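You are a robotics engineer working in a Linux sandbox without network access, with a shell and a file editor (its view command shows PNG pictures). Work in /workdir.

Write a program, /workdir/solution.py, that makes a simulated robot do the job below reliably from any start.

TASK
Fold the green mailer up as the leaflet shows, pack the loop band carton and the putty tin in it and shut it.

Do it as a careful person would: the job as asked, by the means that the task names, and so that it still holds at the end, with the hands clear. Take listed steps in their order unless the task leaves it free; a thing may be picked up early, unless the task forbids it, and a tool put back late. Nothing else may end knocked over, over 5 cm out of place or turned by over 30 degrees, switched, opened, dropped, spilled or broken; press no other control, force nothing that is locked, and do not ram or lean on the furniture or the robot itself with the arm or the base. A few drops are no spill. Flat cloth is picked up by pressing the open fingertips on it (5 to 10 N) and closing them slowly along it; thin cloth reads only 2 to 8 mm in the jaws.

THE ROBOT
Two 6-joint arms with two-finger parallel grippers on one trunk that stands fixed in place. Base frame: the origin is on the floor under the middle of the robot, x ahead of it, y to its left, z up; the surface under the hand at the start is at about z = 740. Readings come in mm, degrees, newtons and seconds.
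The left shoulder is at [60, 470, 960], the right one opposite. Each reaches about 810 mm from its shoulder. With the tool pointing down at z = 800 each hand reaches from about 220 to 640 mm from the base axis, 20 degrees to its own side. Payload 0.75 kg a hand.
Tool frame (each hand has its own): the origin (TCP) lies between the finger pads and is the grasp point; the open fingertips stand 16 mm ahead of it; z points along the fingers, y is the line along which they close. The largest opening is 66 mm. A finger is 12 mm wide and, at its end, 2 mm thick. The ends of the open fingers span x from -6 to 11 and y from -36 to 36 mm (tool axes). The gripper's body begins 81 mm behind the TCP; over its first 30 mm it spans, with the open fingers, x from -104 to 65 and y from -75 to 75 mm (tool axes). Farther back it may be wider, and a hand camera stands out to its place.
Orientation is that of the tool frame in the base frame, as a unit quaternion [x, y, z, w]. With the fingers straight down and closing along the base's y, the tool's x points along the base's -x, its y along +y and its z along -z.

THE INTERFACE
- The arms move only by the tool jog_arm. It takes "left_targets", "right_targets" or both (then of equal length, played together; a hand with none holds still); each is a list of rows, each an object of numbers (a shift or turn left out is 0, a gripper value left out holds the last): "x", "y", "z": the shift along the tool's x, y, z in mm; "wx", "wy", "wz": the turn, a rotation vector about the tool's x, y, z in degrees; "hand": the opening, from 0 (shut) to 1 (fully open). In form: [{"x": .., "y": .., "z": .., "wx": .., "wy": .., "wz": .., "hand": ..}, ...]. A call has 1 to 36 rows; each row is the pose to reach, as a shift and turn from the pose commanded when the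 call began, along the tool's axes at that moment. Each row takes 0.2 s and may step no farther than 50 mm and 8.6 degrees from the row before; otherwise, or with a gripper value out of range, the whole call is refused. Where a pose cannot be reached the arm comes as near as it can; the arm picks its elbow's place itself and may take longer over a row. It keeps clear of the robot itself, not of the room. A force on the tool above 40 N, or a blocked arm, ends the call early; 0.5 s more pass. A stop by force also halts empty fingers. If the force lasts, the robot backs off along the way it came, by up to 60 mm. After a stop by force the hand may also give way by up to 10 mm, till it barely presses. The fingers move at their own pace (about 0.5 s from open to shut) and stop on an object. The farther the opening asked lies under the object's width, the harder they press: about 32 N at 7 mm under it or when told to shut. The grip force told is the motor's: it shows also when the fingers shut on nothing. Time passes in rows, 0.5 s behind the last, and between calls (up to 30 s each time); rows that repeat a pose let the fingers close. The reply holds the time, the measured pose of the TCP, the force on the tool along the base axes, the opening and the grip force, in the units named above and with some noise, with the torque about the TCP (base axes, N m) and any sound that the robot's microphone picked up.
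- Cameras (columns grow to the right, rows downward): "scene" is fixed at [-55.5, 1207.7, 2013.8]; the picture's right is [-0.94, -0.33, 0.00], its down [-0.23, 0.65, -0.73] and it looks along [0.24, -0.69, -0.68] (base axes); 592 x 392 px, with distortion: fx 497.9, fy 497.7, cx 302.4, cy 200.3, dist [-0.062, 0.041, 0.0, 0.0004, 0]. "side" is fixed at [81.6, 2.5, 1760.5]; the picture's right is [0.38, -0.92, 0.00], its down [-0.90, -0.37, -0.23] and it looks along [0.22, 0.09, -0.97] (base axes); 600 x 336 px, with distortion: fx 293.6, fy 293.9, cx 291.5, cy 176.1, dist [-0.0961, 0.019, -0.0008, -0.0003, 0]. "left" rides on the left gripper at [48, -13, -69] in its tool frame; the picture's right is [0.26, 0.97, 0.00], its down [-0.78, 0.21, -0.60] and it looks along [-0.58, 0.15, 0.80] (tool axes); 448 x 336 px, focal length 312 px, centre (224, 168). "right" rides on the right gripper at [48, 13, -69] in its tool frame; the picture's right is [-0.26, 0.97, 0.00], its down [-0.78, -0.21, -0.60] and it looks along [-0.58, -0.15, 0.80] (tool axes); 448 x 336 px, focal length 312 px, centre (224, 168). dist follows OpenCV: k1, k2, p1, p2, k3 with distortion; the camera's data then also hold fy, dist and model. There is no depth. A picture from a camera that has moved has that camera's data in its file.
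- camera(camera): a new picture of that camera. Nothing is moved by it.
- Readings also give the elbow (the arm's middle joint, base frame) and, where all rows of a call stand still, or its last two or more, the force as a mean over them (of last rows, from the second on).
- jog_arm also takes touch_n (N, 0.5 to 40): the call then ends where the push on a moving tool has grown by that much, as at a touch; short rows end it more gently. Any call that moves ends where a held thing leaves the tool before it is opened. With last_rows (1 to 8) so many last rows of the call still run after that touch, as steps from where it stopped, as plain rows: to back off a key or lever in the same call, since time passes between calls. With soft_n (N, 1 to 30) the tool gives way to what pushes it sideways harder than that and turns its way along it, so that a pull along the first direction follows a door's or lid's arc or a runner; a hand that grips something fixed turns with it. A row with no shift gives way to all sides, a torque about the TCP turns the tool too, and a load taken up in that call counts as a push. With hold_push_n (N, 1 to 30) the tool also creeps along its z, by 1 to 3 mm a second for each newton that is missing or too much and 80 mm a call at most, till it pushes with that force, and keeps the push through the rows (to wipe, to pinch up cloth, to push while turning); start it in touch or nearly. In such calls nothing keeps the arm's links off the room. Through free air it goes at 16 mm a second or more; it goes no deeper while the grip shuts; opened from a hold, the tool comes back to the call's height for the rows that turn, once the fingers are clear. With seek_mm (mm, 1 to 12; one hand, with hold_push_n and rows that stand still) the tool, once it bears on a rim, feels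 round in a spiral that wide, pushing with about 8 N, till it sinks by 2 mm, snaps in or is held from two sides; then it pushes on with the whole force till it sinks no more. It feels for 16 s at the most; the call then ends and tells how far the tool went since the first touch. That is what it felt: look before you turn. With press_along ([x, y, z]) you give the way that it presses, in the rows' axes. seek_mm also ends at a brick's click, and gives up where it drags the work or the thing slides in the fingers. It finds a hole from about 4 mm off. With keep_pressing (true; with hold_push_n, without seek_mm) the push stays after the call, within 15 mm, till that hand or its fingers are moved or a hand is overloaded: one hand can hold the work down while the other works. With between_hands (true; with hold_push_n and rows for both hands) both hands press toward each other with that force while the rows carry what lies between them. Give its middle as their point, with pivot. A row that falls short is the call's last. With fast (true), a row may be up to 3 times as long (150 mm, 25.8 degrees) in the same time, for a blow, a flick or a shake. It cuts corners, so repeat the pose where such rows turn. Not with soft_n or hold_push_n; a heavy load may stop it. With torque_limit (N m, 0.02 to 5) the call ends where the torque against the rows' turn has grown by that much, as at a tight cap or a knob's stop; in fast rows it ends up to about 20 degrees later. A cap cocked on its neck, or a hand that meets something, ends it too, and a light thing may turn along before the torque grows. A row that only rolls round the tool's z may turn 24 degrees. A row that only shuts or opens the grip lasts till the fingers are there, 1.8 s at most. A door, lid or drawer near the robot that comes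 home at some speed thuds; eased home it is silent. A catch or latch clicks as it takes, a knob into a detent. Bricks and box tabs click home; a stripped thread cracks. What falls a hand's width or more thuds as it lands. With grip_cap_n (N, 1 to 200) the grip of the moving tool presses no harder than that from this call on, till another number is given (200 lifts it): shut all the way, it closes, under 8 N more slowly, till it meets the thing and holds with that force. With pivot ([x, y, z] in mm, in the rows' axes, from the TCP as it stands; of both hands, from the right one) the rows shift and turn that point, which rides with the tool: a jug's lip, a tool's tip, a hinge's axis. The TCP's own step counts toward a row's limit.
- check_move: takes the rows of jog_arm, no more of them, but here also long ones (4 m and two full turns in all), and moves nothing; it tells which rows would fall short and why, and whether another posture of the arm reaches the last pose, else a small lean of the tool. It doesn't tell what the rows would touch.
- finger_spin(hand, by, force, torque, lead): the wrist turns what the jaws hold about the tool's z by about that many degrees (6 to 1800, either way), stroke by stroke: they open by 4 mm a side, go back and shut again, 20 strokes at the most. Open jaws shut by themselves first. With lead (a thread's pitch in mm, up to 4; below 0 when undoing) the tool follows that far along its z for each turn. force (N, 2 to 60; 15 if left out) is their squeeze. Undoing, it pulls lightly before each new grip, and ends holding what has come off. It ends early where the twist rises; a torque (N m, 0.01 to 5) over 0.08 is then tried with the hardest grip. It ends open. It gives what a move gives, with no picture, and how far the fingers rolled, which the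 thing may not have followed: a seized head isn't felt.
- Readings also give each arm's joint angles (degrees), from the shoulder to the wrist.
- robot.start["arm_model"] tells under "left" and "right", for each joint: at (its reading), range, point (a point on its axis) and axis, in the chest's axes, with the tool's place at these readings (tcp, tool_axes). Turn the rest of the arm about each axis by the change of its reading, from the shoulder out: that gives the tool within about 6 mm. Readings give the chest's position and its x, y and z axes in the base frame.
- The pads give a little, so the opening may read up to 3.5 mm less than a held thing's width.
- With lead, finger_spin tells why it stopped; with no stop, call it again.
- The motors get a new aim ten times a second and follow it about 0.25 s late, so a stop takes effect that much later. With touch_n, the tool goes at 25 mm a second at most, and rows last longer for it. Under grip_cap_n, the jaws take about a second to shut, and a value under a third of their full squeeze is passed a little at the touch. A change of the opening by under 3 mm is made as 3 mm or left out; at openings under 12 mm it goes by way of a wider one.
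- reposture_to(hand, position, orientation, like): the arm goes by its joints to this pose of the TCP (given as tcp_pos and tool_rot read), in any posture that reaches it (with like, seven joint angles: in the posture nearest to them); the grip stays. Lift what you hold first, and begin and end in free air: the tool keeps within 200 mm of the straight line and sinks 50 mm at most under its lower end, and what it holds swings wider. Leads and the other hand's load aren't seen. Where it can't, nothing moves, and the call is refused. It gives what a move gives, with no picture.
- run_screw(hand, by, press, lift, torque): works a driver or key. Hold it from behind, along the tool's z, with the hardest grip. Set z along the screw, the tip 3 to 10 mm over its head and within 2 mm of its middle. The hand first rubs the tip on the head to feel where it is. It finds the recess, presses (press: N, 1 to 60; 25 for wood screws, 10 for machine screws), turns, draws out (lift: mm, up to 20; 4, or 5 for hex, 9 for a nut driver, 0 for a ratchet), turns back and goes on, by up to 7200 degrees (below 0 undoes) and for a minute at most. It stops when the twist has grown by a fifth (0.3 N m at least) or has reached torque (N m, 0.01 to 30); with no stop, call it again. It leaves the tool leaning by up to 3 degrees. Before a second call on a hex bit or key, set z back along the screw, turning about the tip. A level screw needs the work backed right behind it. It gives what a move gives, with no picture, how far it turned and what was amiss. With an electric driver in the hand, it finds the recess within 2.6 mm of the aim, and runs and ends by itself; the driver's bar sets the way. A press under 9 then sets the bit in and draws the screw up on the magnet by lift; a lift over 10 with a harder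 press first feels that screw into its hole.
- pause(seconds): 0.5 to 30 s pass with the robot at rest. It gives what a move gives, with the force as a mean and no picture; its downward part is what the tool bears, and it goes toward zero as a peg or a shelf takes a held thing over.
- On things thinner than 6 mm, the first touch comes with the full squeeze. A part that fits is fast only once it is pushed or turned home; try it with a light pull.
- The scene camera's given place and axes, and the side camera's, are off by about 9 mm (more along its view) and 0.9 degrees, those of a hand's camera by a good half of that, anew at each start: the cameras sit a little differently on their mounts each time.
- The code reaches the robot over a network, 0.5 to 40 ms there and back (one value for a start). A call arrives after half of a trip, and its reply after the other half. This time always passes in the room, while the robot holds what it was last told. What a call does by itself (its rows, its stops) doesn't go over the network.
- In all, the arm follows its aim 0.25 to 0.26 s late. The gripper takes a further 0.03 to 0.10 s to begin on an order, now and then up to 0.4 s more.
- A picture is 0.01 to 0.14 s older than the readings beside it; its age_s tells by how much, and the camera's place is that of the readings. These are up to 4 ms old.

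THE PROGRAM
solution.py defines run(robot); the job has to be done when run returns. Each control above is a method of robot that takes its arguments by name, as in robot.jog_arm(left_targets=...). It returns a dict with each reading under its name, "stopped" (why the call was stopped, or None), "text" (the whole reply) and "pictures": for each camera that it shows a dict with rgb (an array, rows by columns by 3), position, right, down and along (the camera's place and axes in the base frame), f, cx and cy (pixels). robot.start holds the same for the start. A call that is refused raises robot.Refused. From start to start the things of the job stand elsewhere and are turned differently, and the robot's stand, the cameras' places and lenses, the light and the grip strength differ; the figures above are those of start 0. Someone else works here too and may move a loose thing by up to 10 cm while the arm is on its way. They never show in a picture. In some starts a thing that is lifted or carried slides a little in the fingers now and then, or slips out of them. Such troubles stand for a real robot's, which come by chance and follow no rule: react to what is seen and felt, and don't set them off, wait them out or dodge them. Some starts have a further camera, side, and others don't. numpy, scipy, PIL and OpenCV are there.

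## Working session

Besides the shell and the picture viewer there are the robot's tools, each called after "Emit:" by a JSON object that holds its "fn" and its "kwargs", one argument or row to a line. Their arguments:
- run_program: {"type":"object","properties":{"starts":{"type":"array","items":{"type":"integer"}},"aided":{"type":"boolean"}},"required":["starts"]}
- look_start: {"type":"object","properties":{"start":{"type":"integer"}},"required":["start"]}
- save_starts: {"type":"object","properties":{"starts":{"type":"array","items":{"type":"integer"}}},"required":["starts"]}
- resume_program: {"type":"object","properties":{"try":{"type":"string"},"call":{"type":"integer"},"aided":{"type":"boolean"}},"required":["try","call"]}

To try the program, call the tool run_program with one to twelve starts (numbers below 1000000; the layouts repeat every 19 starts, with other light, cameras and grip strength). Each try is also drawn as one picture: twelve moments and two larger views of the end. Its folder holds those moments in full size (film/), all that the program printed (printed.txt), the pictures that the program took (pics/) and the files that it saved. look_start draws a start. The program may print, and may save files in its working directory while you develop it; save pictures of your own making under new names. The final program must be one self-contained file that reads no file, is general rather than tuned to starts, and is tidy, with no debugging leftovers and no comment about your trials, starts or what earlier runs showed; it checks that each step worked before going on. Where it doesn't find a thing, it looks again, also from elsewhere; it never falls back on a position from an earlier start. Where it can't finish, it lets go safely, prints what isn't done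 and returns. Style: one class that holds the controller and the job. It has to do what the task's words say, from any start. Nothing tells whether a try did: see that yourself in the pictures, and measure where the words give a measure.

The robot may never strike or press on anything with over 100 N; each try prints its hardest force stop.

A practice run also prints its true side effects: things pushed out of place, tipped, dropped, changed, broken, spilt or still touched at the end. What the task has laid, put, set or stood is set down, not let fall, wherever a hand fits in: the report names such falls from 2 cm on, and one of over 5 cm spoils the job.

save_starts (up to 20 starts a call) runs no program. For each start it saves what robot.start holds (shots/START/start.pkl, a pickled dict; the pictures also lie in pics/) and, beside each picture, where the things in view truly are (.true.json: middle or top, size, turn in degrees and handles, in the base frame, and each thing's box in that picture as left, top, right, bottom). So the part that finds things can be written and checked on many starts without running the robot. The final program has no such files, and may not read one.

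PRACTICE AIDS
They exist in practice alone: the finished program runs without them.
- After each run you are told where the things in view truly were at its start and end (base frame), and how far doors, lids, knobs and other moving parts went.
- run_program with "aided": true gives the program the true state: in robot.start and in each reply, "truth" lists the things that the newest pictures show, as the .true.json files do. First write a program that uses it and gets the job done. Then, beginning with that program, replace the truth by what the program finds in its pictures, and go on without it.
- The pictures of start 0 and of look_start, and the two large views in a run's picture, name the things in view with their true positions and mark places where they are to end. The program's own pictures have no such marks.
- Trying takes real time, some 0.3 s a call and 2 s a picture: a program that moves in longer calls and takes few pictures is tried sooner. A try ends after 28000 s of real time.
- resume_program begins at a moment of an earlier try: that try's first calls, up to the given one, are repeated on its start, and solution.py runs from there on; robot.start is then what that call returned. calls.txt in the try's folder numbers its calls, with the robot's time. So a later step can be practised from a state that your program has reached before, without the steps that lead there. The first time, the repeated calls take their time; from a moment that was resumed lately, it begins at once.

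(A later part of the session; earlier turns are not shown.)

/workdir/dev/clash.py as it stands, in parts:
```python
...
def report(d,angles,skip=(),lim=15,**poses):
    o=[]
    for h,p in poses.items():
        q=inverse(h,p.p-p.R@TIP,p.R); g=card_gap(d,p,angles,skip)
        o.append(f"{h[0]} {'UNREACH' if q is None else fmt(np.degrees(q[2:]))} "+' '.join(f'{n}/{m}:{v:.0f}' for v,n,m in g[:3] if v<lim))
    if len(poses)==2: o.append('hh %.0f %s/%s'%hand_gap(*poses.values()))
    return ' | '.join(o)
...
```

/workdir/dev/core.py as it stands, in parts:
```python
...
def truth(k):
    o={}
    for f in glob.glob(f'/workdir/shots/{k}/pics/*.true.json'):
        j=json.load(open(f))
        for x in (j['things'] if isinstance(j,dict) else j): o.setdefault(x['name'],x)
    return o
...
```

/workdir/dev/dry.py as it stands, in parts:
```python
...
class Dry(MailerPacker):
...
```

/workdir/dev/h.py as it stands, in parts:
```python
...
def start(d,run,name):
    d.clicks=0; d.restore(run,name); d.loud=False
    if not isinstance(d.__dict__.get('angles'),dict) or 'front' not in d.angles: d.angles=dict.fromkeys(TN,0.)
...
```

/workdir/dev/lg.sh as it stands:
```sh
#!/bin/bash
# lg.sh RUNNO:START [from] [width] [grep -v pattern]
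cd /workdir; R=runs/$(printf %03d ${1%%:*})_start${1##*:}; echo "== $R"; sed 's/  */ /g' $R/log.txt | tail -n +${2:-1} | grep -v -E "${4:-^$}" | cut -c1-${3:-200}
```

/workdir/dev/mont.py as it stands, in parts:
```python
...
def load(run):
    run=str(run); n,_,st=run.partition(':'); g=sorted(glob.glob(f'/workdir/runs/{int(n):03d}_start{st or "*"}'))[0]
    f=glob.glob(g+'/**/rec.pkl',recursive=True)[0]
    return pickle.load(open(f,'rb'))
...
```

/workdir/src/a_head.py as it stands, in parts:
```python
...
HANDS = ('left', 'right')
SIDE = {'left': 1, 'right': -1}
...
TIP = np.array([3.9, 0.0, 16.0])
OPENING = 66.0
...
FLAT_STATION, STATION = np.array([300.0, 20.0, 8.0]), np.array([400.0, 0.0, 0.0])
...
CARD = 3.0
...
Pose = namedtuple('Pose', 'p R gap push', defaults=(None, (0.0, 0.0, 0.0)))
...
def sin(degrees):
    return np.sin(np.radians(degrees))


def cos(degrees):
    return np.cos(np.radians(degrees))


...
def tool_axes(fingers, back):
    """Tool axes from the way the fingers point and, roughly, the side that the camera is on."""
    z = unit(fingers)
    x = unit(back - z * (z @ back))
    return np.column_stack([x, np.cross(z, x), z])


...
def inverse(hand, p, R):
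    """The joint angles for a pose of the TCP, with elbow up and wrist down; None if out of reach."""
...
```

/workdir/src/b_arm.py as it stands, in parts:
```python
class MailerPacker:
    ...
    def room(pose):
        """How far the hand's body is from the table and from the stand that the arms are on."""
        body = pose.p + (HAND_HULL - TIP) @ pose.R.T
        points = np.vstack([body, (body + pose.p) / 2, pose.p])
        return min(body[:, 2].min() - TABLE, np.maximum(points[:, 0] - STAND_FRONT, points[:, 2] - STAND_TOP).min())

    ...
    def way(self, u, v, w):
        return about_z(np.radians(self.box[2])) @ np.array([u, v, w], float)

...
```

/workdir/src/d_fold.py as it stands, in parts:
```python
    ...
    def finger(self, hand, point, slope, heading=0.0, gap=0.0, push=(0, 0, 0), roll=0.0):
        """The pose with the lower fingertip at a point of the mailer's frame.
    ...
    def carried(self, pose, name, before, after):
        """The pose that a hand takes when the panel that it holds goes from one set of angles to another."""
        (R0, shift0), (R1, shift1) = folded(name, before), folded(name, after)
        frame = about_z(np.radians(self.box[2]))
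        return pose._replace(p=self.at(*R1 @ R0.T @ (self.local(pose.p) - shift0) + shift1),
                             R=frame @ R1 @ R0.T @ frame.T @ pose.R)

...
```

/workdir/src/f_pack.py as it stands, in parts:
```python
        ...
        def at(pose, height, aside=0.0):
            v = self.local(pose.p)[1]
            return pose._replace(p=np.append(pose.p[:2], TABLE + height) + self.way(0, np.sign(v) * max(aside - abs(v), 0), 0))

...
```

```bash
cd /workdir; bash dev/lg.sh 65:5 | tail -24; bash dev/lg.sh 65:0 1 170 | grep -E "rolled|pinched|leaned|seated|righted|SNAP|LOC|AGAIN|click" | sed -n 1,70p
```

```text
72 gripped 53.70 28.10
75 carried True -0.58,-0.47,-1.30 T 595,-255,750 y47 t0
80 look putty tin 589.56,-257.42,740.00,0.00 0.85 T 595,-255,749 y47 t0
80 SNAP aside
83 LOC 320,39,-34 d 0.8,-0.0,-0.0 sh 0.75 
90 back l 57,78,64 e -1.7,-2.0,-43.9 F 1,-1,-0 g0 | r 48,-74,64 e -0.9,-0.5,-54.3 F -2,-1,-1 g0 right hand out of reach, approached as far as the arm can: row 4 (row 4: joint 6 at its end (1 is at the
90 TROUBLE the mailer is not within reach a hand met something on its way @326,43,741 y-13 t0
97 back r 47,-122,86 e 0.1,15.7,-25.7 F -6,-3,-2 g0 right hand out of reach, approached as far as the arm can: row 3 (row 3: joint 6 at its end (1 is at the shoul @326,43,741 y-13 t0
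97 TROUBLE the back wall does not stand a hand met something on its way @326,43,741 y-13 t0
104 back r 47,-156,135 e 0.5,20.7,-32.9 F -5,-2,-2 g0 right hand out of reach, approached as far as the arm can: row 2 (row 2: joint 6 at its end (1 is at the shoul @326,43,741 y-13 t0
104 line 1605, in repeat
 self.retreat()
 ~~~~~~~~~~~~^^
 File "solution.py", line 1065, in retreat
 self.withdraw(**{hand: 90})
 ~~~~~~~~~~~~~^^^^^^^^^^^^^^
 File "solution.py", line 1043, in withdraw
 self.move(**{hand: self.aim[hand]._replace(p=self.aim[hand].p - length * self.aim[hand].R[:, 2], push=(0, 0, 0))
 ~~~~~~~~~^^^^^^^^^^^^^^^^^^^^^^^^^^^^^^^^^^^^^^^^^^^^^^^^^^^^^^^^^^^^^^^^^^^^^^^^^^^^^^^^^^^^^^^^^^^^^^^^^^^^^^^
 for hand, length in lengths.items()})
 ^^^^^^^^^^^^^^^^^^^^^^^^^^^^^^^^^^^^^
 File "solution.py", line 517, in move
 raise Failed('a hand met something on its way')
<run_path>.Failed: a hand met something on its way
39 SNAP cal
78 SNAP aside
81 LOC 354,66,-17 d -0.0,-0.0,-0.0 sh 0.81 
89 LOC 324,42,-5 d -0.4,0.2,-0.7 sh 0.76 
89 AGAIN the mailer is not within reach
97 LOC 312,33,1 d -0.1,0.3,0.0 sh 0.74 
145 LOC 408,0,-0 d 0.3,-0.0,0.2 sh 0.80 BW=87(88) LBE=-34(-33) LLW=-2(-2) RBE=-36(-33)
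145 SNAP back
180 LOC 418,2,-4 d 0.0,-0.6,-0.1 sh 0.92 FW=92(92) LFE=-32(-31) RFE=-32(-31)
180 SNAP front
188 LOC 401,3,-0 d 0.9,1.2,-0.4 sh 0.85 
202 LOC 401,1,0 d 0.5,-0.1,-0.3 sh 0.80 LFE=86(84) LBE=89(88)
207 LOC 401,1,-0 d 0.5,-0.1,-0.5 sh 0.87 LFE=86(84) LBE=89(88)
207 SNAP ears
214 LOC 401,-0,-0 d 0.1,-0.8,-0.8 sh 0.85 
228 LOC 403,-1,-0 d 0.5,-1.1,-0.8 sh 0.78 RFE=84(82) RBE=88(86)
230 righted @396,2,742 y0 t0 BW:91.7 FW:88.1 LBE:87.8 LFE:83.4 LLW:-4.4 RFE:82.2
247 rolled @397,3,741 y0 t0 BW:89.6 FW:87.5 LBE:87.7 LFE:83.4 RBE:89.5 RFE:89.5 RIW:62.6 ROW:89.1 RWT:98.3
248 pinched @397,2,742 y0 t0 BW:89.5 FW:87.1 LBE:87.7 LFE:83.3 RBE:90 RFE:90 RIW:110.7 ROW:90.4 RWT:69.3
249 leaned 0 @397,2,741 y-1 t0 BW:89.6 FW:87.1 LBE:87.7 LFE:83.3 RBE:90 RFE:90 RIW:104.5 ROW:90.4 RWT:75.8
250 leaned 0 @397,2,741 y-1 t0 BW:89.6 FW:87.2 LBE:87.7 LFE:83.3 RBE:90 RFE:90 RIW:103.2 ROW:90.4 RWT:77
257 LOC 403,0,-1 d 0.1,0.9,-0.3 sh 0.85 ROW=90(90) RWT=46(78) RIW=45(102)
257 AGAIN the right side is not rolled in
264 LOC 405,0,-1 d 0.6,1.5,-0.5 sh 0.78 RWT=46(78) RIW=45(102)
268 rolled @398,1,742 y-1 t0 BW:89.6 FW:87.4 LBE:87.7 LFE:83.3 RBE:89.6 RFE:89.5 RIW:101.6 ROW:89.7 RWT:77.6
269 pinched @398,1,743 y-1 t1 BW:89.6 FW:87.4 LBE:87.7 LFE:83.3 RBE:90 RFE:90 RIW:102.9 ROW:90.4 RWT:77.4
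270 leaned 0 @399,1,744 y-1 t1 BW:89.6 FW:87.4 LBE:87.7 LFE:83.3 RBE:90 RFE:90 RIW:101.6 ROW:90.4 RWT:78.7
271 right r -4,-105,22 e 1.3,1.6,4.5 F -10,-20,10 g27 heard: click, click @399,1,744 y-2 t1 BW:89.6 FW:87.5 LBE:87.7 LFE:83.3 RBE:90 RFE:90 RIW:100.9 ROW:90.4 RWT:79.5
271 leaned 2 @399,1,744 y-2 t1 BW:89.6 FW:87.5 LBE:87.7 LFE:83.3 RBE:90 RFE:90 RIW:100.9 ROW:90.4 RWT:79.5
276 seated 2 -2.15,-92.97,65.67 @399,1,741 y-1 t0 BW:89.6 FW:86.6 LBE:87.6 LFE:83.3 RBE:89.5 RFE:89.5 RIW:87.3 ROW:89.5 RWT:92
282 LOC 406,-1,-1 d 0.9,0.3,-0.6 sh 0.85 ROW=89(90) RWT=83(93) RIW=83(86)
282 SNAP right
290 LOC 398,-3,0 d 1.4,0.9,-0.2 sh 0.70 RWT=83(93)
306 rolled @390,-4,741 y0 t0 FW:88.2 LBE:89.5 LFE:89.5 LIW:62.5 LLW:-4.4 LOW:89.1 LWT:98.4 RBE:89.5 RFE:89.5 RIW:86.5 ROW:89.6 RWT:92.8
307 pinched @389,-2,742 y1 t0 FW:87.8 LBE:90 LFE:90 LIW:110.6 LLW:-4.4 LOW:90.4 LWT:69.4 RBE:89.5 RFE:89.5 RIW:86.5 ROW:89.6 RWT:92.8
308 leaned 0 @390,-3,742 y2 t0 FW:87.9 LBE:90 LFE:90 LIW:101.3 LLW:-4.4 LOW:90.4 LWT:79 RBE:89.5 RFE:89.5 RIW:86.5 ROW:89.6 RWT:92.8
309 left l -4,105,22 e -1.3,-6.8,7.1 F -7,12,10 g25 heard: click, click @390,-3,742 y2 t0 FW:87.9 LBE:90 LFE:90 LIW:100.9 LLW:-4.4 LOW:90.4 LWT:79.5 RBE:89.5 RFE:89.5 RIW
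309 leaned 2 @390,-3,742 y2 t0 FW:87.9 LBE:90 LFE:90 LIW:100.9 LLW:-4.4 LOW:90.4 LWT:79.5 RBE:89.5 RFE:89.5 RIW:86.5 ROW:89.6 RWT:92.8
314 seated 2 -3.01,93.04,67.31 @387,-2,742 y1 t0 FW:88.2 LBE:89.5 LFE:89.5 LIW:99.5 LLW:-4.4 LOW:89.6 LWT:79.8 RBE:89.5 RFE:89.5 RIW:86.6 ROW:89.6 RWT:92.8
320 LOC 394,-4,1 d 0.9,0.4,-0.7 sh 0.85 LOW=91(90) LWT=90(80) LIW=90(100) RWT=83(93)
320 SNAP left
341 LOC 394,-2,-0 d 0.0,-0.0,-0.7 sh 0.79 LWT=90(80) LIW=90(100) RWT=83(93)
364 LOC 393,-6,0 d 0.9,1.3,-0.9 sh 0.71 LWT=90(80) LIW=90(100) RWT=83(93)
369 SNAP packed
372 pinched @387,-5,742 y1 t0 LBE:89.6 LIW:99.5 LLW:-2.9 LOW:89.6 LWT:79.8 RBE:89.5 RIW:86.6 ROW:89.6 RWT:92.8
382 LOC 398,-7,0 d 0.6,0.3,-0.2 sh 0.78 L=35(37) LWT=90(80) LIW=90(100) LLW=87(87) RWT=83(93) RLW=87(87)
387 pinched @391,-5,741 y0 t0 BW:91.2 FW:89.4 L:36.1 LLW:86.8 LWT:79.8 RBE:89.6 RFE:89.5 RIW:86.6 RLW:86.4 ROW:89.6 RWT:92.7
394 LOC 399,-9,0 d 1.4,-1.4,0.1 sh 0.81 L=39(40) TF=56(56) LWT=90(80) LIW=90(100) RWT=83(93)
410 LOC 398,-7,-0 d 0.8,0.1,-0.5 sh 0.90 L=89(91) TF=90(88) LWT=90(80) LIW=90(99) RWT=83(93)
410 SNAP shut
411 SNAP end
```

```bash
cd /workdir; python3 - <<'E'
import pickle,numpy as np
r=pickle.load(open('runs/065_start5/rec.pkl','rb'))
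for d in r[82:92]:
    p=d['reply']
    if d['kind']=='cam': continue
    print(d['n'],d['kind'],p['right_joint angles'],p['right_tcp_pos'],p['stopped'])
print([l for l in r[89]['reply']['text'].split('\n') if 'reach' in l or 'allow' in l])
s=pickle.load(open('shots/5/start.pkl','rb'))
for j in s['arm_model']['right']['joints'] if 'joints' in s['arm_model']['right'] else []: print(j)
E
cat dev/core.py | head -30; cat dev/clash.py
```

```text
84 jog_arm [57.5, 22.0, 0.0, 112.5, -2.9, 11.9, 97.7] [326.3, -56.1, 839.2] None
85 jog_arm [57.2, 32.7, 0.0, 112.9, -10.8, 1.5, 106.1] [326.2, -58.3, 765.1] None
86 jog_arm [57.4, 33.8, 0.0, 112.6, -12.3, 0.1, 107.5] [325.8, -55.3, 760.0] None
87 jog_arm [43.4, 43.0, 0.0, 91.9, -130.3, -36.3, 176.1] [376.1, -46.5, 758.7] None
88 jog_arm [43.4, 42.1, 0.0, 93.0, -129.0, -35.8, 175.2] [375.3, -47.1, 764.0] None
89 reposture_to [43.4, 42.0, 0.0, 93.0, -129.0, -35.8, 175.2] [375.3, -47.2, 764.3] None
90 reposture_to [43.4, 42.0, 0.0, 93.0, -129.2, -35.8, 175.4] [375.3, -47.5, 764.1] None
91 reposture_to [43.4, 42.0, 0.0, 93.0, -129.2, -35.8, 175.4] [375.4, -47.4, 764.2] None
92 reposture_to [43.4, 42.0, 0.0, 93.0, -129.2, -35.8, 175.4] [375.5, -47.4, 764.3] None
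[]
import pickle,sys,json,glob
exec(''.join(open(f).read() for f in sorted(glob.glob('/workdir/src/*.py'))))
exec(open('/workdir/dev/d.py').read())
sys.path.insert(0,'/workdir/dev')
from mont import load
np.set_printoptions(precision=1,suppress=True,linewidth=200)
class Stub:
    Refused=Exception
def stub(k):
    r=Stub(); r.start=pickle.load(open(f'/workdir/shots/{k}/start.pkl','rb')); m=MailerPacker(r); m.note=lambda *a:None; return m
def truth(k):
    o={}
    for f in glob.glob(f'/workdir/shots/{k}/pics/*.true.json'):
        j=json.load(open(f))
        for x in (j['things'] if isinstance(j,dict) else j): o.setdefault(x['name'],x)
    return o
exec(open('/workdir/dev/clash.py').read())
def _grid(lo,hi,n=4):
    g=np.stack(np.meshgrid(*[np.linspace(a,b,max(2,int((b-a)/14)+1)) for a,b in zip(lo,hi)]),-1).reshape(-1,3)
    return g[(np.isclose(g,lo)|np.isclose(g,hi)).any(1)]
_PARTS=[(n,_grid(*p)) for n,p in zip(('rail','cam','housing','motor'),HAND_PARTS)]
def hand_points(pose):
    f=[]
    for z in np.arange(0,-82,-8.):
        t=16-z; k=min(t,26)/26; e=max(0,t-26)/71
        for x in (-1-8.6*k-8*e,4,8.9+5.6*k+5*e):
            for y in (2.2*k+2*e,1.7+10.6*k+14*e):
                for s in (-1,1): f.append((x,s*((pose.gap or 0)/2+y),z))
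    return [(n,pose.p+(P-TIP)@pose.R.T) for n,P in _PARTS+[('finger',np.array(f))]]
_SD=ndimage.distance_transform_edt(np.pad(SHEET[::4,::4]==0,60,constant_values=True))
def card_gap(d,pose,angles,skip=()):
    out=[]
    T,S=shaped(angles)
    for n,P in hand_points(pose):
        L=(P-[*d.box[:2],TABLE])@about_z(np.radians(d.box[2]))
        out.append((L[:,2].min(),n,'table')); out.append((np.maximum(P[:,0]-STAND_FRONT,P[:,2]-STAND_TOP).min(),n,'stand'))
        for k,name in enumerate(PANELS):
            if n=='finger' and name in skip: continue
            q=(L-S[k])@T[k]; c=np.clip(q,BOUNDS[k,0],BOUNDS[k,1]); ij=np.int32(c[:,:2]-SHEET_CORNER+60.5)
            out.append((np.hypot(np.linalg.norm(q-c,axis=1),_SD[ij[:,1],ij[:,0]]).min(),n,name))
    return sorted(o for o in out if not(o[1]=='finger' and o[2]=='table' and 'table' in skip))
def hand_gap(a,b):
    from scipy.spatial import cKDTree
    return min((cKDTree(P).query(Q)[0].min(),n,m) for n,P in hand_points(a) for m,Q in hand_points(b))
def report(d,angles,skip=(),lim=15,**poses):
    o=[]
    for h,p in poses.items():
        q=inverse(h,p.p-p.R@TIP,p.R); g=card_gap(d,p,angles,skip)
        o.append(f"{h[0]} {'UNREACH' if q is None else fmt(np.degrees(q[2:]))} "+' '.join(f'{n}/{m}:{v:.0f}' for v,n,m in g[:3] if v<lim))
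    if len(poses)==2: o.append('hh %.0f %s/%s'%hand_gap(*poses.values()))
    return ' | '.join(o)
def jmargin(h,p):
    q=inverse(h,p.p-p.R@TIP,p.R)
    if q is None: return -50
    q=np.degrees(q); return min(q[2]-35,q[4]-8,126-q[4],175-abs(q[3]),175-abs(q[5]),70-q[1])
```

```bash
cd /workdir; bash dev/lg.sh 65:12 1 200 | tail -22 | head -12; cat > dev/t21.py <<'E'
exec(open('/workdir/dev/dry.py').read())
for box in ((314,17,2),(300,20,8),(314,2,1),(286,38,15),(286,2,1)):
    d=Dry(box,{})
    for p in (d.finger('left',(198,145,70),80,0,OPENING),d.finger('left',(198,145,0),80,0,OPENING),d.finger('left',(198,145,0),72,0,OPENING)):
        print(box,p.p,np.degrees(inverse('left',p.p-p.R@TIP,p.R)))
import pickle
for k in (0,1,9,11):
    r=pickle.load(open(f'/workdir/runs/065_start{k}/rec.pkl','rb')); o={}
    for x in r:
        if x['kind']=='cam': continue
        for h in HANDS:
            q=x['reply'][h+'_joint angles']; key=x['tag'][:5]+h[0]; o[key]=min(o.get(key,99),q[5])
    print(k,' '.join(f'{a}:{b:.0f}' for a,b in o.items() if b<20))
E
python3 dev/t21.py
```

```text
124 LOC 312,15,1 d 0.5,-0.3,-0.0 sh 0.76 BW=0(-0) LBE=0(0) LLW=23(22) RBE=-0(0)
124 AGAIN the back wall does not stand
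124 TROUBLE the back wall does not stand the left hand cannot reach [528.0, 169.0, 823.0] @311,17,742 y2 t0
134 LOC 312,15,1 d 0.6,-0.2,-0.0 sh 0.78 BW=0(-0) LBE=0(0) LLW=23(22) RBE=-0(0)
134 AGAIN the back wall does not stand
134 TROUBLE the back wall does not stand the left hand cannot reach [528.0, 169.0, 823.0] @311,17,742 y2 t0
144 LOC 312,15,1 d 0.7,-0.4,-0.1 sh 0.78 BW=0(-0) LBE=0(0) LLW=23(22) RBE=1(0)
144 AGAIN the back wall does not stand
144 TROUBLE the back wall does not stand the left hand cannot reach [528.0, 169.0, 823.0] @311,17,742 y2 t0
154 LOC 312,14,1 d 0.5,-0.7,-0.1 sh 0.81 BW=0(-0) LBE=-0(0) LLW=22(22) RBE=0(0)
154 AGAIN the back wall does not stand
154 ile "solution.py", line 1849, in main
(314, 17, 2) [508.  136.3 815.7] [33.3 45.5 63.8  9.  65.1 31.9]
(314, 17, 2) [508.  136.3 745.7] [33.3 52.  65.6  9.7 56.9 30.4]
(314, 17, 2) [507.9 137.5 750.2] [30.6 49.1 72.3 19.7 50.5 21.1]
(300, 20, 8) [480.4 159.  815.7] [33.1 37.8 78.4  8.9 57.5 36.7]
(300, 20, 8) [480.4 159.  745.7] [33.1 44.9 80.  10.  48.9 34.9]
(300, 20, 8) [480.3 160.1 750.2] [30.4 42.2 86.2 21.2 42.1 23.8]
(314, 2, 1) [510.  117.9 815.7] [34.8 48.4 58.2  8.8 67.7 32.8]
(314, 2, 1) [510.  117.9 745.7] [34.8 54.7 60.2  9.4 59.6 31.4]
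(314, 2, 1) [510.  119.1 750.2] [32.1 51.4 67.5 19.  52.6 22.6]
(286, 38, 15) [448.1 197.9 815.7] [31.6 29.  94.3  9.  49.7 41.2]
(286, 38, 15) [448.1 197.9 745.7] [31.6 37.2 95.8 10.7 40.2 38.8]
(286, 38, 15) [447.8 199.  750.2] [ 28.8  34.7 101.7  24.   33.3  24.8]
(286, 2, 1) [482.  117.9 815.7] [36.5 43.3 68.   8.9 62.9 33.8]
(286, 2, 1) [482.  117.9 745.7] [36.5 50.  69.7  9.7 54.6 32.2]
(286, 2, 1) [482.  119.1 750.2] [33.8 47.1 76.3 20.  47.9 22.4]
0 asider:12 backl:19
1 backl:17 backr:17 leftr:16
9 backl:16 leftr:13
11 backl:19 leftr:15
```

```bash
cd /workdir; cat > dev/t21.py <<'E'
exec(open('/workdir/dev/dry.py').read())
import itertools
def poses(d):
    def grip(back):
        lid = np.interp(back, (0, 90, 160), (0, -3, -10)); wing = np.interp(back, (0, 20, 50, 91, 125, 147), (42, 35, 20, -3, -16, -30))
        fingers = -(sin(20) * X + cos(20) * Y)
        flat = Pose(d.at(*np.array([212, 140.7, CARD / 2]) + 16 * fingers), tool_axes(d.way(*fingers), d.way(1, 0, 0)), 0.0)
        return d.carried(flat, 'left wing', {}, {'left wing': wing, 'back': back, 'lid': lid})
    taken=grip(0); upward = taken.R[:, 1] * np.sign(taken.R[2, 1])
    return [Pose(d.at(212 + 0.36 * (v - 140), v, w) + 17 * upward, taken.R, 34.0) for v, w in ((160, 70), (160,40),(150, 12))]+[grip(b) for b in (0,20,40,65)]
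for box in ((314,17,2),(300,20,8),(314,2,1),(300,20,1),(290,20,8),(280,20,8),(276,2,15),(276,38,15),(304,2,1),(304,38,1)):
    d=Dry(box,{}); o=[]
    for p in poses(d):
        q=inverse('left',p.p-p.R@TIP,p.R); o.append('X' if q is None else '%d/%d'%(np.degrees(q[2]),np.degrees(q[4])))
    hs=[d.finger('right', (190, -40, CARD), 58, 20),d.finger('right', (-30, -147, CARD), 51, 10)]
    print(box,*o,'| R',*['%d/%d r%d'%(*np.degrees(inverse('right',p.p-p.R@TIP,p.R))[[2,4]],d.room(p)) for p in hs])
print('shift')
for k in range(19):
    t=truth(k)['green mailer']; box=np.array([*t['centre'][:2],t['yaw']+90]); o=[]
    for slope,hd in ((58,0),(72,0),(72,-20),(65,-25)):
        w=[];r=[]
        for s in np.linspace(0,1,5):
            d=Dry(box+s*(FLAT_STATION-box),{})
            for h in HANDS:
                p=d.finger(h,(52,75*SIDE[h],CARD),slope,hd)
                for l in (0,80): w.append(np.degrees(inverse(h,p.p+l*Z-p.R@TIP,p.R))[4]); r.append(d.room(p))
        o.append('%d r%d'%(min(w),min(r)))
    print(k,box,' | '.join(o))
E
python3 dev/t21.py
```

```text
(314, 17, 2) 60/81 59/79 59/77 59/75 83/60 100/54 114/58 | R 65/34 r45 131/26 r31
(300, 20, 8) 80/72 80/70 79/67 79/66 98/53 113/50 125/55 | R 59/39 r45 129/28 r31
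(314, 2, 1) 55/82 54/80 53/78 54/76 79/60 97/54 111/58 | R 70/32 r45 134/27 r31
(300, 20, 1) 63/80 63/78 62/76 63/74 86/59 102/55 116/59 | R 70/31 r45 134/26 r18
(290, 20, 8) 84/70 83/69 82/66 82/65 101/52 115/49 127/55 | R 63/37 r45 131/28 r31
(280, 20, 8) 87/69 86/68 85/65 85/64 103/52 117/49 129/55 | R 66/35 r45 132/28 r28
(276, 2, 15) 100/61 100/59 99/57 98/56 114/45 127/44 137/51 | R 62/41 r45 129/32 r31
(276, 38, 15) 102/64 102/62 101/59 100/58 116/48 129/47 140/55 | R 49/45 r45 124/29 r31
(304, 2, 1) 59/80 59/78 58/76 58/74 83/59 100/53 113/57 | R 73/30 r45 136/27 r22
(304, 38, 1) 63/81 63/79 63/77 63/75 86/61 103/56 116/60 | R 64/33 r45 130/24 r22
shift
0 [348.  68. -17.] 17 r45 | 26 r65 | 35 r65 | 36 r58
1 [303.  65. -12.] 16 r45 | 26 r65 | 35 r65 | 36 r58
2 [350.  25. -34.] 2 r45 | 25 r65 | 28 r65 | 23 r58
3 [319.  31.  20.] 13 r45 | 21 r65 | 29 r65 | 28 r58
4 [273.  41.   2.] 20 r45 | 26 r65 | 34 r65 | 36 r58
5 [325.  42. -34.] 1 r45 | 25 r60 | 27 r65 | 21 r58
6 [314.  20. -24.] 7 r45 | 24 r65 | 29 r65 | 26 r58
7 [256.  30.  24.] 8 r2 | 14 r13 | 20 r29 | 19 r33
8 [327.  32.  26.] 9 r45 | 20 r65 | 26 r65 | 24 r58
9 [ 272. -114.   -6.] 20 r45 | 20 r65 | 29 r65 | 33 r58
10 [308. -12.  14.] 15 r45 | 26 r65 | 34 r65 | 33 r58
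11 [296.  -4.   2.] 20 r45 | 26 r65 | 35 r65 | 36 r58
12 [305. -42. -15.] 16 r45 | 22 r65 | 30 r65 | 30 r58
13 [306.  11.  16.] 14 r45 | 23 r65 | 31 r65 | 30 r58
14 [281.  88. -19.] 9 r40 | 26 r48 | 35 r65 | 30 r58
15 [256.  21. -19.] 7 r15 | 20 r23 | 26 r41 | 24 r42
16 [311. -11.   2.] 20 r45 | 26 r65 | 35 r65 | 36 r58
17 [337.  22. -39.] 3 r45 | 23 r62 | 25 r65 | 17 r58
18 [324. -86.  12.] 18 r45 | 26 r65 | 35 r65 | 36 r58
```

```bash
cd /workdir; sed -i "s/o.append('X' if q is None else '%d\/%d'%(np.degrees(q\[2\]),np.degrees(q\[4\])))/o.append('X' if q is None else '%d\/%d'%(np.degrees(q[3]),np.degrees(q[5])))/; /^print('shift')/,\$d" dev/t21.py; cat >> dev/t21.py <<'E'
for box,an,uv,sl,hd in (((320,40,-34),{},(52,75),68,-22),((256,30,24),{},(52,75),68,-22),((380,0,-10),{'back':88},(-25,82),52,0),((380,0,-25),{'back':88},(-25,82),52,0),((380,0,25),{'back':88},(-25,82),52,0)):
    d=Dry(box,an); print(box,report(d,d.angles,('floor','table'),15,**{h:d.finger(h,(uv[0],uv[1]*SIDE[h],CARD),sl,hd) for h in HANDS}))
E
python3 dev/t21.py
```

```text
(314, 17, 2) 50/172 51/169 52/168 53/169 62/143 78/109 92/70 | R 65/34 r45 131/26 r31
(300, 20, 8) 54/165 55/162 56/161 58/162 69/136 87/102 102/62 | R 59/39 r45 129/28 r31
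(314, 2, 1) 50/174 51/172 51/171 52/172 61/145 78/111 92/71 | R 70/32 r45 134/27 r31
(300, 20, 1) 51/170 51/168 52/166 53/168 63/141 78/108 92/69 | R 70/31 r45 134/26 r18
(290, 20, 8) 55/164 56/161 57/159 58/161 70/135 89/100 103/61 | R 63/37 r45 131/28 r31
(280, 20, 8) 55/163 56/160 58/158 59/159 72/133 90/99 105/59 | R 66/35 r45 132/28 r28
(276, 2, 15) 61/159 63/155 66/153 67/155 82/128 104/91 121/52 | R 62/41 r45 129/32 r31
(276, 38, 15) 59/157 61/153 63/150 65/152 80/125 100/90 114/51 | R 49/45 r45 124/29 r31
(304, 2, 1) 51/173 51/170 52/169 53/170 62/144 79/110 93/70 | R 73/30 r45 136/27 r22
(304, 38, 1) 50/169 50/166 51/165 52/166 62/140 77/107 90/68 | R 64/33 r45 130/24 r22
(320, 40, -34) l 63,23,70,-25 finger/back:12 finger/left wall:14 | r 103,24,23,45 finger/back:12 finger/right wall:14 | hh 69 rail/rail
(256, 30, 24) l 122,45,18,12 finger/back:12 finger/left wall:14 | r 73,26,58,-10 finger/back:12 finger/right wall:14 | hh 69 rail/rail
(380, 0, -10) l 102,65,37,-26 housing/left wing:1 finger/left wall:8 | r 115,97,21,-36 housing/right wing:1 finger/right wall:8 | hh 165 rail/rail
(380, 0, -25) l 88,51,52,-26 housing/left wing:1 finger/left wall:8 | r 119,144,12,-64 housing/right wing:1 finger/right wall:8 | hh 165 rail/rail
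(380, 0, 25) l 119,144,12,-64 housing/left wing:1 finger/left wall:8 | r 88,51,52,-26 housing/right wing:1 finger/right wall:8 | hh 165 rail/rail
```

```bash
cd /workdir; for k in 0 1 3 7 9 11 12; do bash dev/lg.sh 65:$k 1 60 | awk '/SNAP aside/{f=1} /SNAP back/{f=0} f&&/LOC/{printf "%s ",$3} END{print ""}'; done; python3 dev/rd.py 65:0 84-88 left; python3 dev/rd.py 65:0 84-88 right; cat dev/rd.py
```

```text
354,66,-17 324,42,-5 312,33,1 408,0,-0 
303,63,-12 303,40,-1 302,33,4 407,1,0 
324,32,20 312,20,13 407,2,0 
262,31,25 302,13,14 408,4,1 
271,-115,-6 307,-5,8 305,14,9 408,3,-0 
300,-4,2 303,17,8 407,1,-0 
306,-44,-16 311,15,1 312,15,1 312,15,1 312,15,1 312,14,1 
84 aim 52,75,4 g 0 push 0.0,0.0,-7.0 err 1.7,1.9,0.2 rot -0.0,0.1,0.1 F -6,3,10 gap 0.0 24.6  []
85 aim -29,32,4 g 0 push 0.0,0.0,-7.0 err 3.7,2.6,0.2 rot -0.1,-0.0,0.7 F 6,-1,-2 gap 0.0 24.7  []
86 aim 56,75,64 g 0 push 0.0,0.0,0.0 err -1.2,-0.8,0.0 rot -0.1,0.0,-0.2 F -0,-2,-8 gap 0.0 24.9  []
87 aim -93,204,202 g 66 push 0.0,0.0,0.0 err 2.2,-1.2,1.6 rot -0.1,0.2,0.5 F 1,-8,-1 gap 65.9 0.1  []
84 aim 52,-75,4 g 0 push 0.0,0.0,-7.0 err 1.1,0.1,-0.6 rot -0.2,0.1,0.1 F -0,-3,10 gap 0.0 24.7  []
85 aim 43,-100,4 g 0 push 0.0,0.0,-7.0 err 2.4,1.6,-0.7 rot -0.1,0.3,-0.5 F -4,-6,10 gap 0.0 24.8  []
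86 aim 55,-75,64 g 0 push 0.0,0.0,0.0 err 1.2,0.5,1.1 rot -0.0,0.1,-0.0 F 3,3,-7 gap 0.0 24.9  []
87 aim -145,-154,201 g 66 push 0.0,0.0,0.0 err 1.3,-0.0,1.8 rot 0.3,-0.1,-0.2 F 6,8,-1 gap 65.9 0.0  []
exec(open('/workdir/dev/core.py').read())
rec=load(sys.argv[1]); a,b=map(int,sys.argv[2].split('-')); h=sys.argv[3]; d=stub(16)
for r in rec:
    if a<=r['n']<=b and 'aim' in r:
        d.reading=r['reply']; d.errors=r['errors']; d.box=r['box']; p=d.pose(h); A=Pose(*r['aim'][h]); B=about_z(-np.radians(d.box[2]))
        print(r['n'],'aim',fmt(d.local(A.p)),'g',fmt(A.gap),'push',fmt(B@A.push,1),'err',fmt(B@(p.p-A.p),1),'rot',fmt(B@rotvec(p.R@A.R.T),1),'F',fmt(B@r['reply'][h+'_ft_force']),'gap',p.gap,r['reply'][h+'_finger_force'],(r['reply']['stopped'] or '')[:50],[l[:80] for l in r['reply']['text'].split('\n') if 'sound' in l or 'heard' in l])
```

```bash
cd /workdir; for k in 1 0 9 11; do bash dev/lg.sh 65:$k 1 400 | awk '/SNAP packed/{f=1} f' | sed -E 's/ (L|R)(BE|FE|IW|OW|WT):[-0-9.]+//g; s/ (L|R)(IW|WT)=[^ ]+//g' | grep -E "pushed \(?1[12]|pushed 1[12]|opened|shut|LOC|TROUBLE" | cut -c1-175 | tail -n $([ $k = 1 ] && echo 18 || echo 7) | grep -v SNAP; done
```

```text
360 LOC 402,-5,-0 d 0.5,0.4,-0.6 sh 0.70 L=32(34) LLW=88(86) RLW=88(86)
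372 LOC 401,-6,0 d 0.4,-0.9,0.1 sh 0.81 L=35(35) TF=56(57)
378 pushed 120,50,4.50 3.81,-0.34,5.21 @400,-3,741 y0 t0 BW:90.7 FW:89.5 L:47.5 LLW:88 RLW:87.9 TF:121.6
379 pushed 120,58,3.50 3.64,-0.40,6.53 @400,-3,741 y0 t0 BW:90.6 FW:89.5 L:54.8 LLW:88.2 RLW:88.1 TF:121.8
380 pushed 114,66.50,2.50 3.28,-1.31,5.38 @400,-3,742 y0 t0 BW:90.6 FW:89.5 L:63.5 LLW:88.4 RLW:88.4 TF:115.8
381 opened @400,-3,741 y0 t0 BW:91.2 FW:89.9 L:61.4 LLW:88.3 RLW:88.3 TF:101.3
383 shut l -54,-30,46 e 17.9,-4.0,42.6 F -1,2,-0 g57 stopped in row 10 (left hand): the force on the tool passed its limit at 40 N (the readings are from after the @401,-4,741
383 TROUBLE the lid is not shut a hand met something on its way @401,-4,741 y0 t0 BW:91.2 FW:90.9 L:61.2 LLW:88.3 RLW:88.4 TF:104.5
393 LOC 400,-1,-0 d 1.0,-0.2,-0.7 sh 0.68 L=51(52) TF=67(67)
393 AGAIN the lid is not shut
405 LOC 400,-2,-0 d 0.7,-0.8,-0.3 sh 0.82 L=45(45) TF=52(53)
411 pushed 120,50,4.50 -0.83,-1.96,3.44 @399,0,741 y0 t0 BW:89.1 FW:90.6 L:52.9 LLW:88.1 RLW:88.1 TF:114.4
412 pushed 120,58,3.50 0.61,-2.63,4.98 @399,0,741 y0 t0 BW:88.9 FW:90.6 L:58.8 LLW:88.2 RLW:88.2 TF:115.5
413 pushed 114,66.50,2.50 1.94,-2.32,4.14 @399,0,741 y0 t0 BW:89.2 FW:90.6 L:65.4 LLW:88.4 RLW:88.4 TF:111.7
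414 opened @399,0,741 y0 t0 BW:89.8 FW:89.7 L:63.8 LLW:88.4 RLW:88.4 TF:102.8
415 shut @399,0,741 y0 t0 BW:91.2 FW:89.1 L:91 LLW:89 RLW:88.8 TF:88.6
421 LOC 400,-1,-1 d 0.6,0.9,-0.0 sh 0.87 L=90(91) TF=91(89)
400 pushed 120,50,4.50 2.48,-0.68,4.26 @391,-5,741 y0 t0 BW:90.5 FW:89.5 L:50.3 LLW:88 RLW:88 TF:119.9
401 pushed 120,58,3.50 3.01,-1.09,4.86 @391,-5,741 y0 t0 BW:90.5 FW:89.5 L:57.6 LLW:88.2 RLW:88.2 TF:120.1
402 pushed 114,66.50,2.50 4.86,-0.54,4.87 @391,-5,741 y0 t0 BW:90.8 FW:89.5 L:64.9 LLW:88.4 RLW:88.4 TF:117.6
403 opened @391,-5,741 y0 t0 BW:90.8 FW:89.5 L:62.6 LLW:88.4 RLW:88.4 TF:103.6
404 shut @391,-5,741 y0 t0 BW:91.2 FW:89.2 L:91 LLW:89 RLW:89 TF:88.6
410 LOC 398,-7,-0 d 0.8,0.1,-0.5 sh 0.90 L=89(91) TF=90(88)
424 pushed 120,50,4.50 0.72,-1.88,3.92 @407,-3,741 y-1 t0 BW:90.6 FW:89.5 L:50.7 LLW:88 RLW:88 TF:114.8
425 pushed 120,58,3.50 2.43,-1.93,5.99 @407,-3,741 y-1 t0 BW:90.6 FW:89.5 L:57.4 LLW:88.2 RLW:88.2 TF:117.5
426 pushed 114,66.50,2.50 2.50,-1.47,2.79 @407,-3,741 y-1 t0 BW:91.1 FW:89.5 L:66.5 LLW:88.5 RLW:88.5 TF:114.2
427 opened @407,-3,741 y-1 t0 BW:91.1 FW:89.5 L:65.7 LLW:88.5 RLW:88.4 TF:103.7
428 shut @407,-3,741 y-1 t0 BW:91.2 FW:89.1 L:91 LLW:89 RLW:89 TF:88.6
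434 LOC 406,-7,-1 d 1.0,-1.7,-0.2 sh 0.83 L=89(91) TF=90(88)
446 pushed 120,50,4.50 2.24,-1.56,5.53 @358,47,741 y9 t0 BW:90.4 FW:89.5 L:49.3 LLW:88 RLW:88 TF:116.7
447 pushed 120,58,3.50 1.68,-2.03,3.65 @358,47,741 y9 t0 BW:90.3 FW:89.5 L:58 LLW:88.2 RLW:88.2 TF:116.8
448 pushed 114,66.50,2.50 2.60,-1.60,4.13 @358,47,741 y9 t0 BW:90.3 FW:89.5 L:66 LLW:88.4 RLW:88.5 TF:114.5
449 opened @358,47,741 y9 t0 BW:90.3 FW:89.5 L:65 LLW:88.4 RLW:88.4 TF:103
450 shut @358,47,741 y9 t0 BW:91.2 FW:89.2 L:91 LLW:89 RLW:87.9 TF:88.6
456 LOC 364,48,8 d 1.5,0.1,-0.8 sh 0.85 L=90(91) TF=91(88)
```

```bash
cd /workdir; bash dev/lg.sh 65:11 1 400 | awk '/SNAP ears/{f=1} /SNAP packed/{f=0} f' | sed -E 's/ (L|R)(BE|FE):[-0-9.]+//g' | grep -vE "look|peek|gripped|slid|pinched|chink|pry " | cut -c1-150 | tail -n 48
```

```text
203 held @396,-3,742 y1 t0 BW:85.3 FW:88.1
209 held @396,-4,742 y1 t0 BW:85.5 FW:88
213 LOC 401,-5,0 d 0.8,-0.9,-0.7 sh 0.79 RFE=85(83) RBE=90(88)
215 righted @397,-4,742 y1 t0 BW:91.4 FW:87.8 LLW:-6.3
228 pried @398,-3,742 y1 t0 BW:92.1 FW:87.6 LLW:-6.2 ROW:18.9
231 right r 0,-80,97 e 46.4,-56.2,4.0 F -4,-4,-1 g0 stopped in row 36 (right hand): the arm was blocked; the commanded pose is now the measured one @4
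231 TROUBLE the right side is not rolled in a hand met something on its way @416,14,741 y9 t0 BW:91.9 FW:88.6 RIW:14.6 ROW:49.8 RWT:22.5
241 LOC 421,49,6 d 0.9,-0.7,-0.8 sh 0.84 ROW=26(27) RWT=8(8) RIW=9(3)
241 AGAIN the right side is not rolled in
249 LOC 401,0,0 d 0.7,-0.1,0.1 sh 0.79 
253 rolled @400,3,742 y3 t0 BW:85.4 FW:87.8 RIW:66 RLW:4.4 ROW:89.1 RWT:95.5
255 leaned 0 @400,1,742 y2 t0 BW:85.5 FW:87.3 RIW:103.7 RLW:4.4 ROW:90.4 RWT:76.6
256 leaned 0 @399,1,741 y1 t0 BW:85.5 FW:87.4 RIW:102.3 RLW:4.4 ROW:90.4 RWT:78
263 LOC 404,1,1 d 1.0,-0.3,-0.5 sh 0.80 ROW=90(90) RWT=45(78) RIW=45(102)
263 AGAIN the right side is not rolled in
270 LOC 404,1,1 d 1.0,0.1,-0.3 sh 0.82 RWT=45(78) RIW=45(102)
274 rolled @399,0,742 y1 t0 BW:85.5 FW:87 RIW:101.5 RLW:4.5 ROW:89.7 RWT:77.7
276 right r -3,-104,22 e 0.9,1.4,3.1 F -10,-20,10 g21 heard: click, click @400,0,743 y0 t1 BW:85.5 FW:87 RIW:100.4 RLW:4.5 ROW:90.4 RWT:80
276 leaned 2 @400,0,743 y0 t1 BW:85.5 FW:87 RIW:100.4 RLW:4.5 ROW:90.4 RWT:80
281 seated 2 -4.79,-91.76,65.12 @399,-1,741 y0 t0 BW:88 FW:86.6 RIW:91.7 RLW:4.5 ROW:89.5 RWT:87.7
287 LOC 405,-0,-0 d 0.5,0.4,-0.3 sh 0.80 ROW=89(90) RWT=75(88) RIW=75(91)
287 AGAIN the right side is not rolled in
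294 LOC 406,-1,-1 d 0.3,-0.3,-0.6 sh 0.77 RWT=75(88) RIW=75(91)
298 rolled @389,-15,742 y-3 t0 BW:88.2 FW:87.9 RIW:90 RLW:4.5 ROW:89.5 RWT:89.4
300 leaned 0 @390,-15,742 y-3 t0 BW:88.2 FW:88 RIW:90 RLW:4.5 ROW:89.6 RWT:89.4
301 leaned 0 @390,-15,742 y-3 t0 BW:88.2 FW:88 RIW:90.2 RLW:4.5 ROW:89.6 RWT:89.2
308 LOC 367,-43,-14 d 0.5,0.3,-0.6 sh 0.75 ROW=89(90) RWT=90(88) RIW=90(91)
308 SNAP right
316 LOC 399,-0,-0 d 0.1,0.5,-0.3 sh 0.71 
328 pried @396,0,742 y0 t0 FW:87.7 LLW:-6.1 LOW:14.2 LWT:8.1 RIW:91.2 ROW:89.5 RWT:88.1
332 rolled @396,0,742 y0 t0 FW:88.2 LIW:64.8 LLW:-6.1 LOW:89.1 LWT:96.6 RIW:91.2 ROW:89.6 RWT:88.1
334 left l -3,104,22 e -1.0,-4.6,5.6 F -10,18,8 g20 heard: click, click @396,0,741 y0 t0 FW:88 LIW:100.9 LLW:-6.1 LOW:90.4 LWT:79.5 RIW:91.3 ROW:89.5 
334 leaned 2 @396,0,741 y0 t0 FW:88 LIW:100.9 LLW:-6.1 LOW:90.4 LWT:79.5 RIW:91.3 ROW:89.5 RWT:88.1
339 seated 2 -4.45,93.33,66.99 @395,1,741 y1 t0 FW:88.3 LIW:98.5 LLW:-6.1 LOW:89.6 LWT:80.8 RIW:91.3 ROW:89.6 RWT:88
345 LOC 401,1,-0 d 0.8,-0.3,-1.3 sh 0.77 LOW=90(90) LWT=75(81) LIW=75(98)
345 AGAIN the left side is not rolled in
352 LOC 402,-2,1 d 0.6,-3.3,-0.4 sh 0.75 LWT=75(81) LIW=75(98)
356 rolled @381,9,741 y4 t0 BW:89.5 FW:88.7 LIW:93 LLW:-6.1 LOW:89.6 LWT:87.3 RIW:91.5 ROW:89.6 RWT:87.8
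358 leaned 0 @384,7,742 y3 t0 BW:89.5 FW:88.6 LIW:92.7 LLW:-6.1 LOW:89.6 LWT:86.6 RIW:91.5 ROW:89.6 RWT:87.8
359 leaned 0 @383,8,742 y3 t0 BW:89.5 FW:88.6 LIW:93.6 LLW:-6.1 LOW:89.6 LWT:86.9 RIW:91.5 ROW:89.6 RWT:87.8
366 LOC 355,45,10 d 0.3,0.7,-0.7 sh 0.72 LOW=91(90) LWT=90(86) LIW=90(93)
366 SNAP left
381 carried True 13.30,1.11,1.09 T 358,83,756 y-169 t0
387 LOC 360,48,8 d 1.8,-0.4,-0.7 sh 0.77 
390 packed -43.11,8.68,3.00 58.37,61.71,22.00
404 carried True 0.12,-0.46,0.36 T 352,11,753 y-33 t0
410 LOC 360,45,9 d 1.2,1.0,-1.5 sh 0.73 
415 packed -37.12,-64.71,3.00 18.52,-9.07,22.00
```

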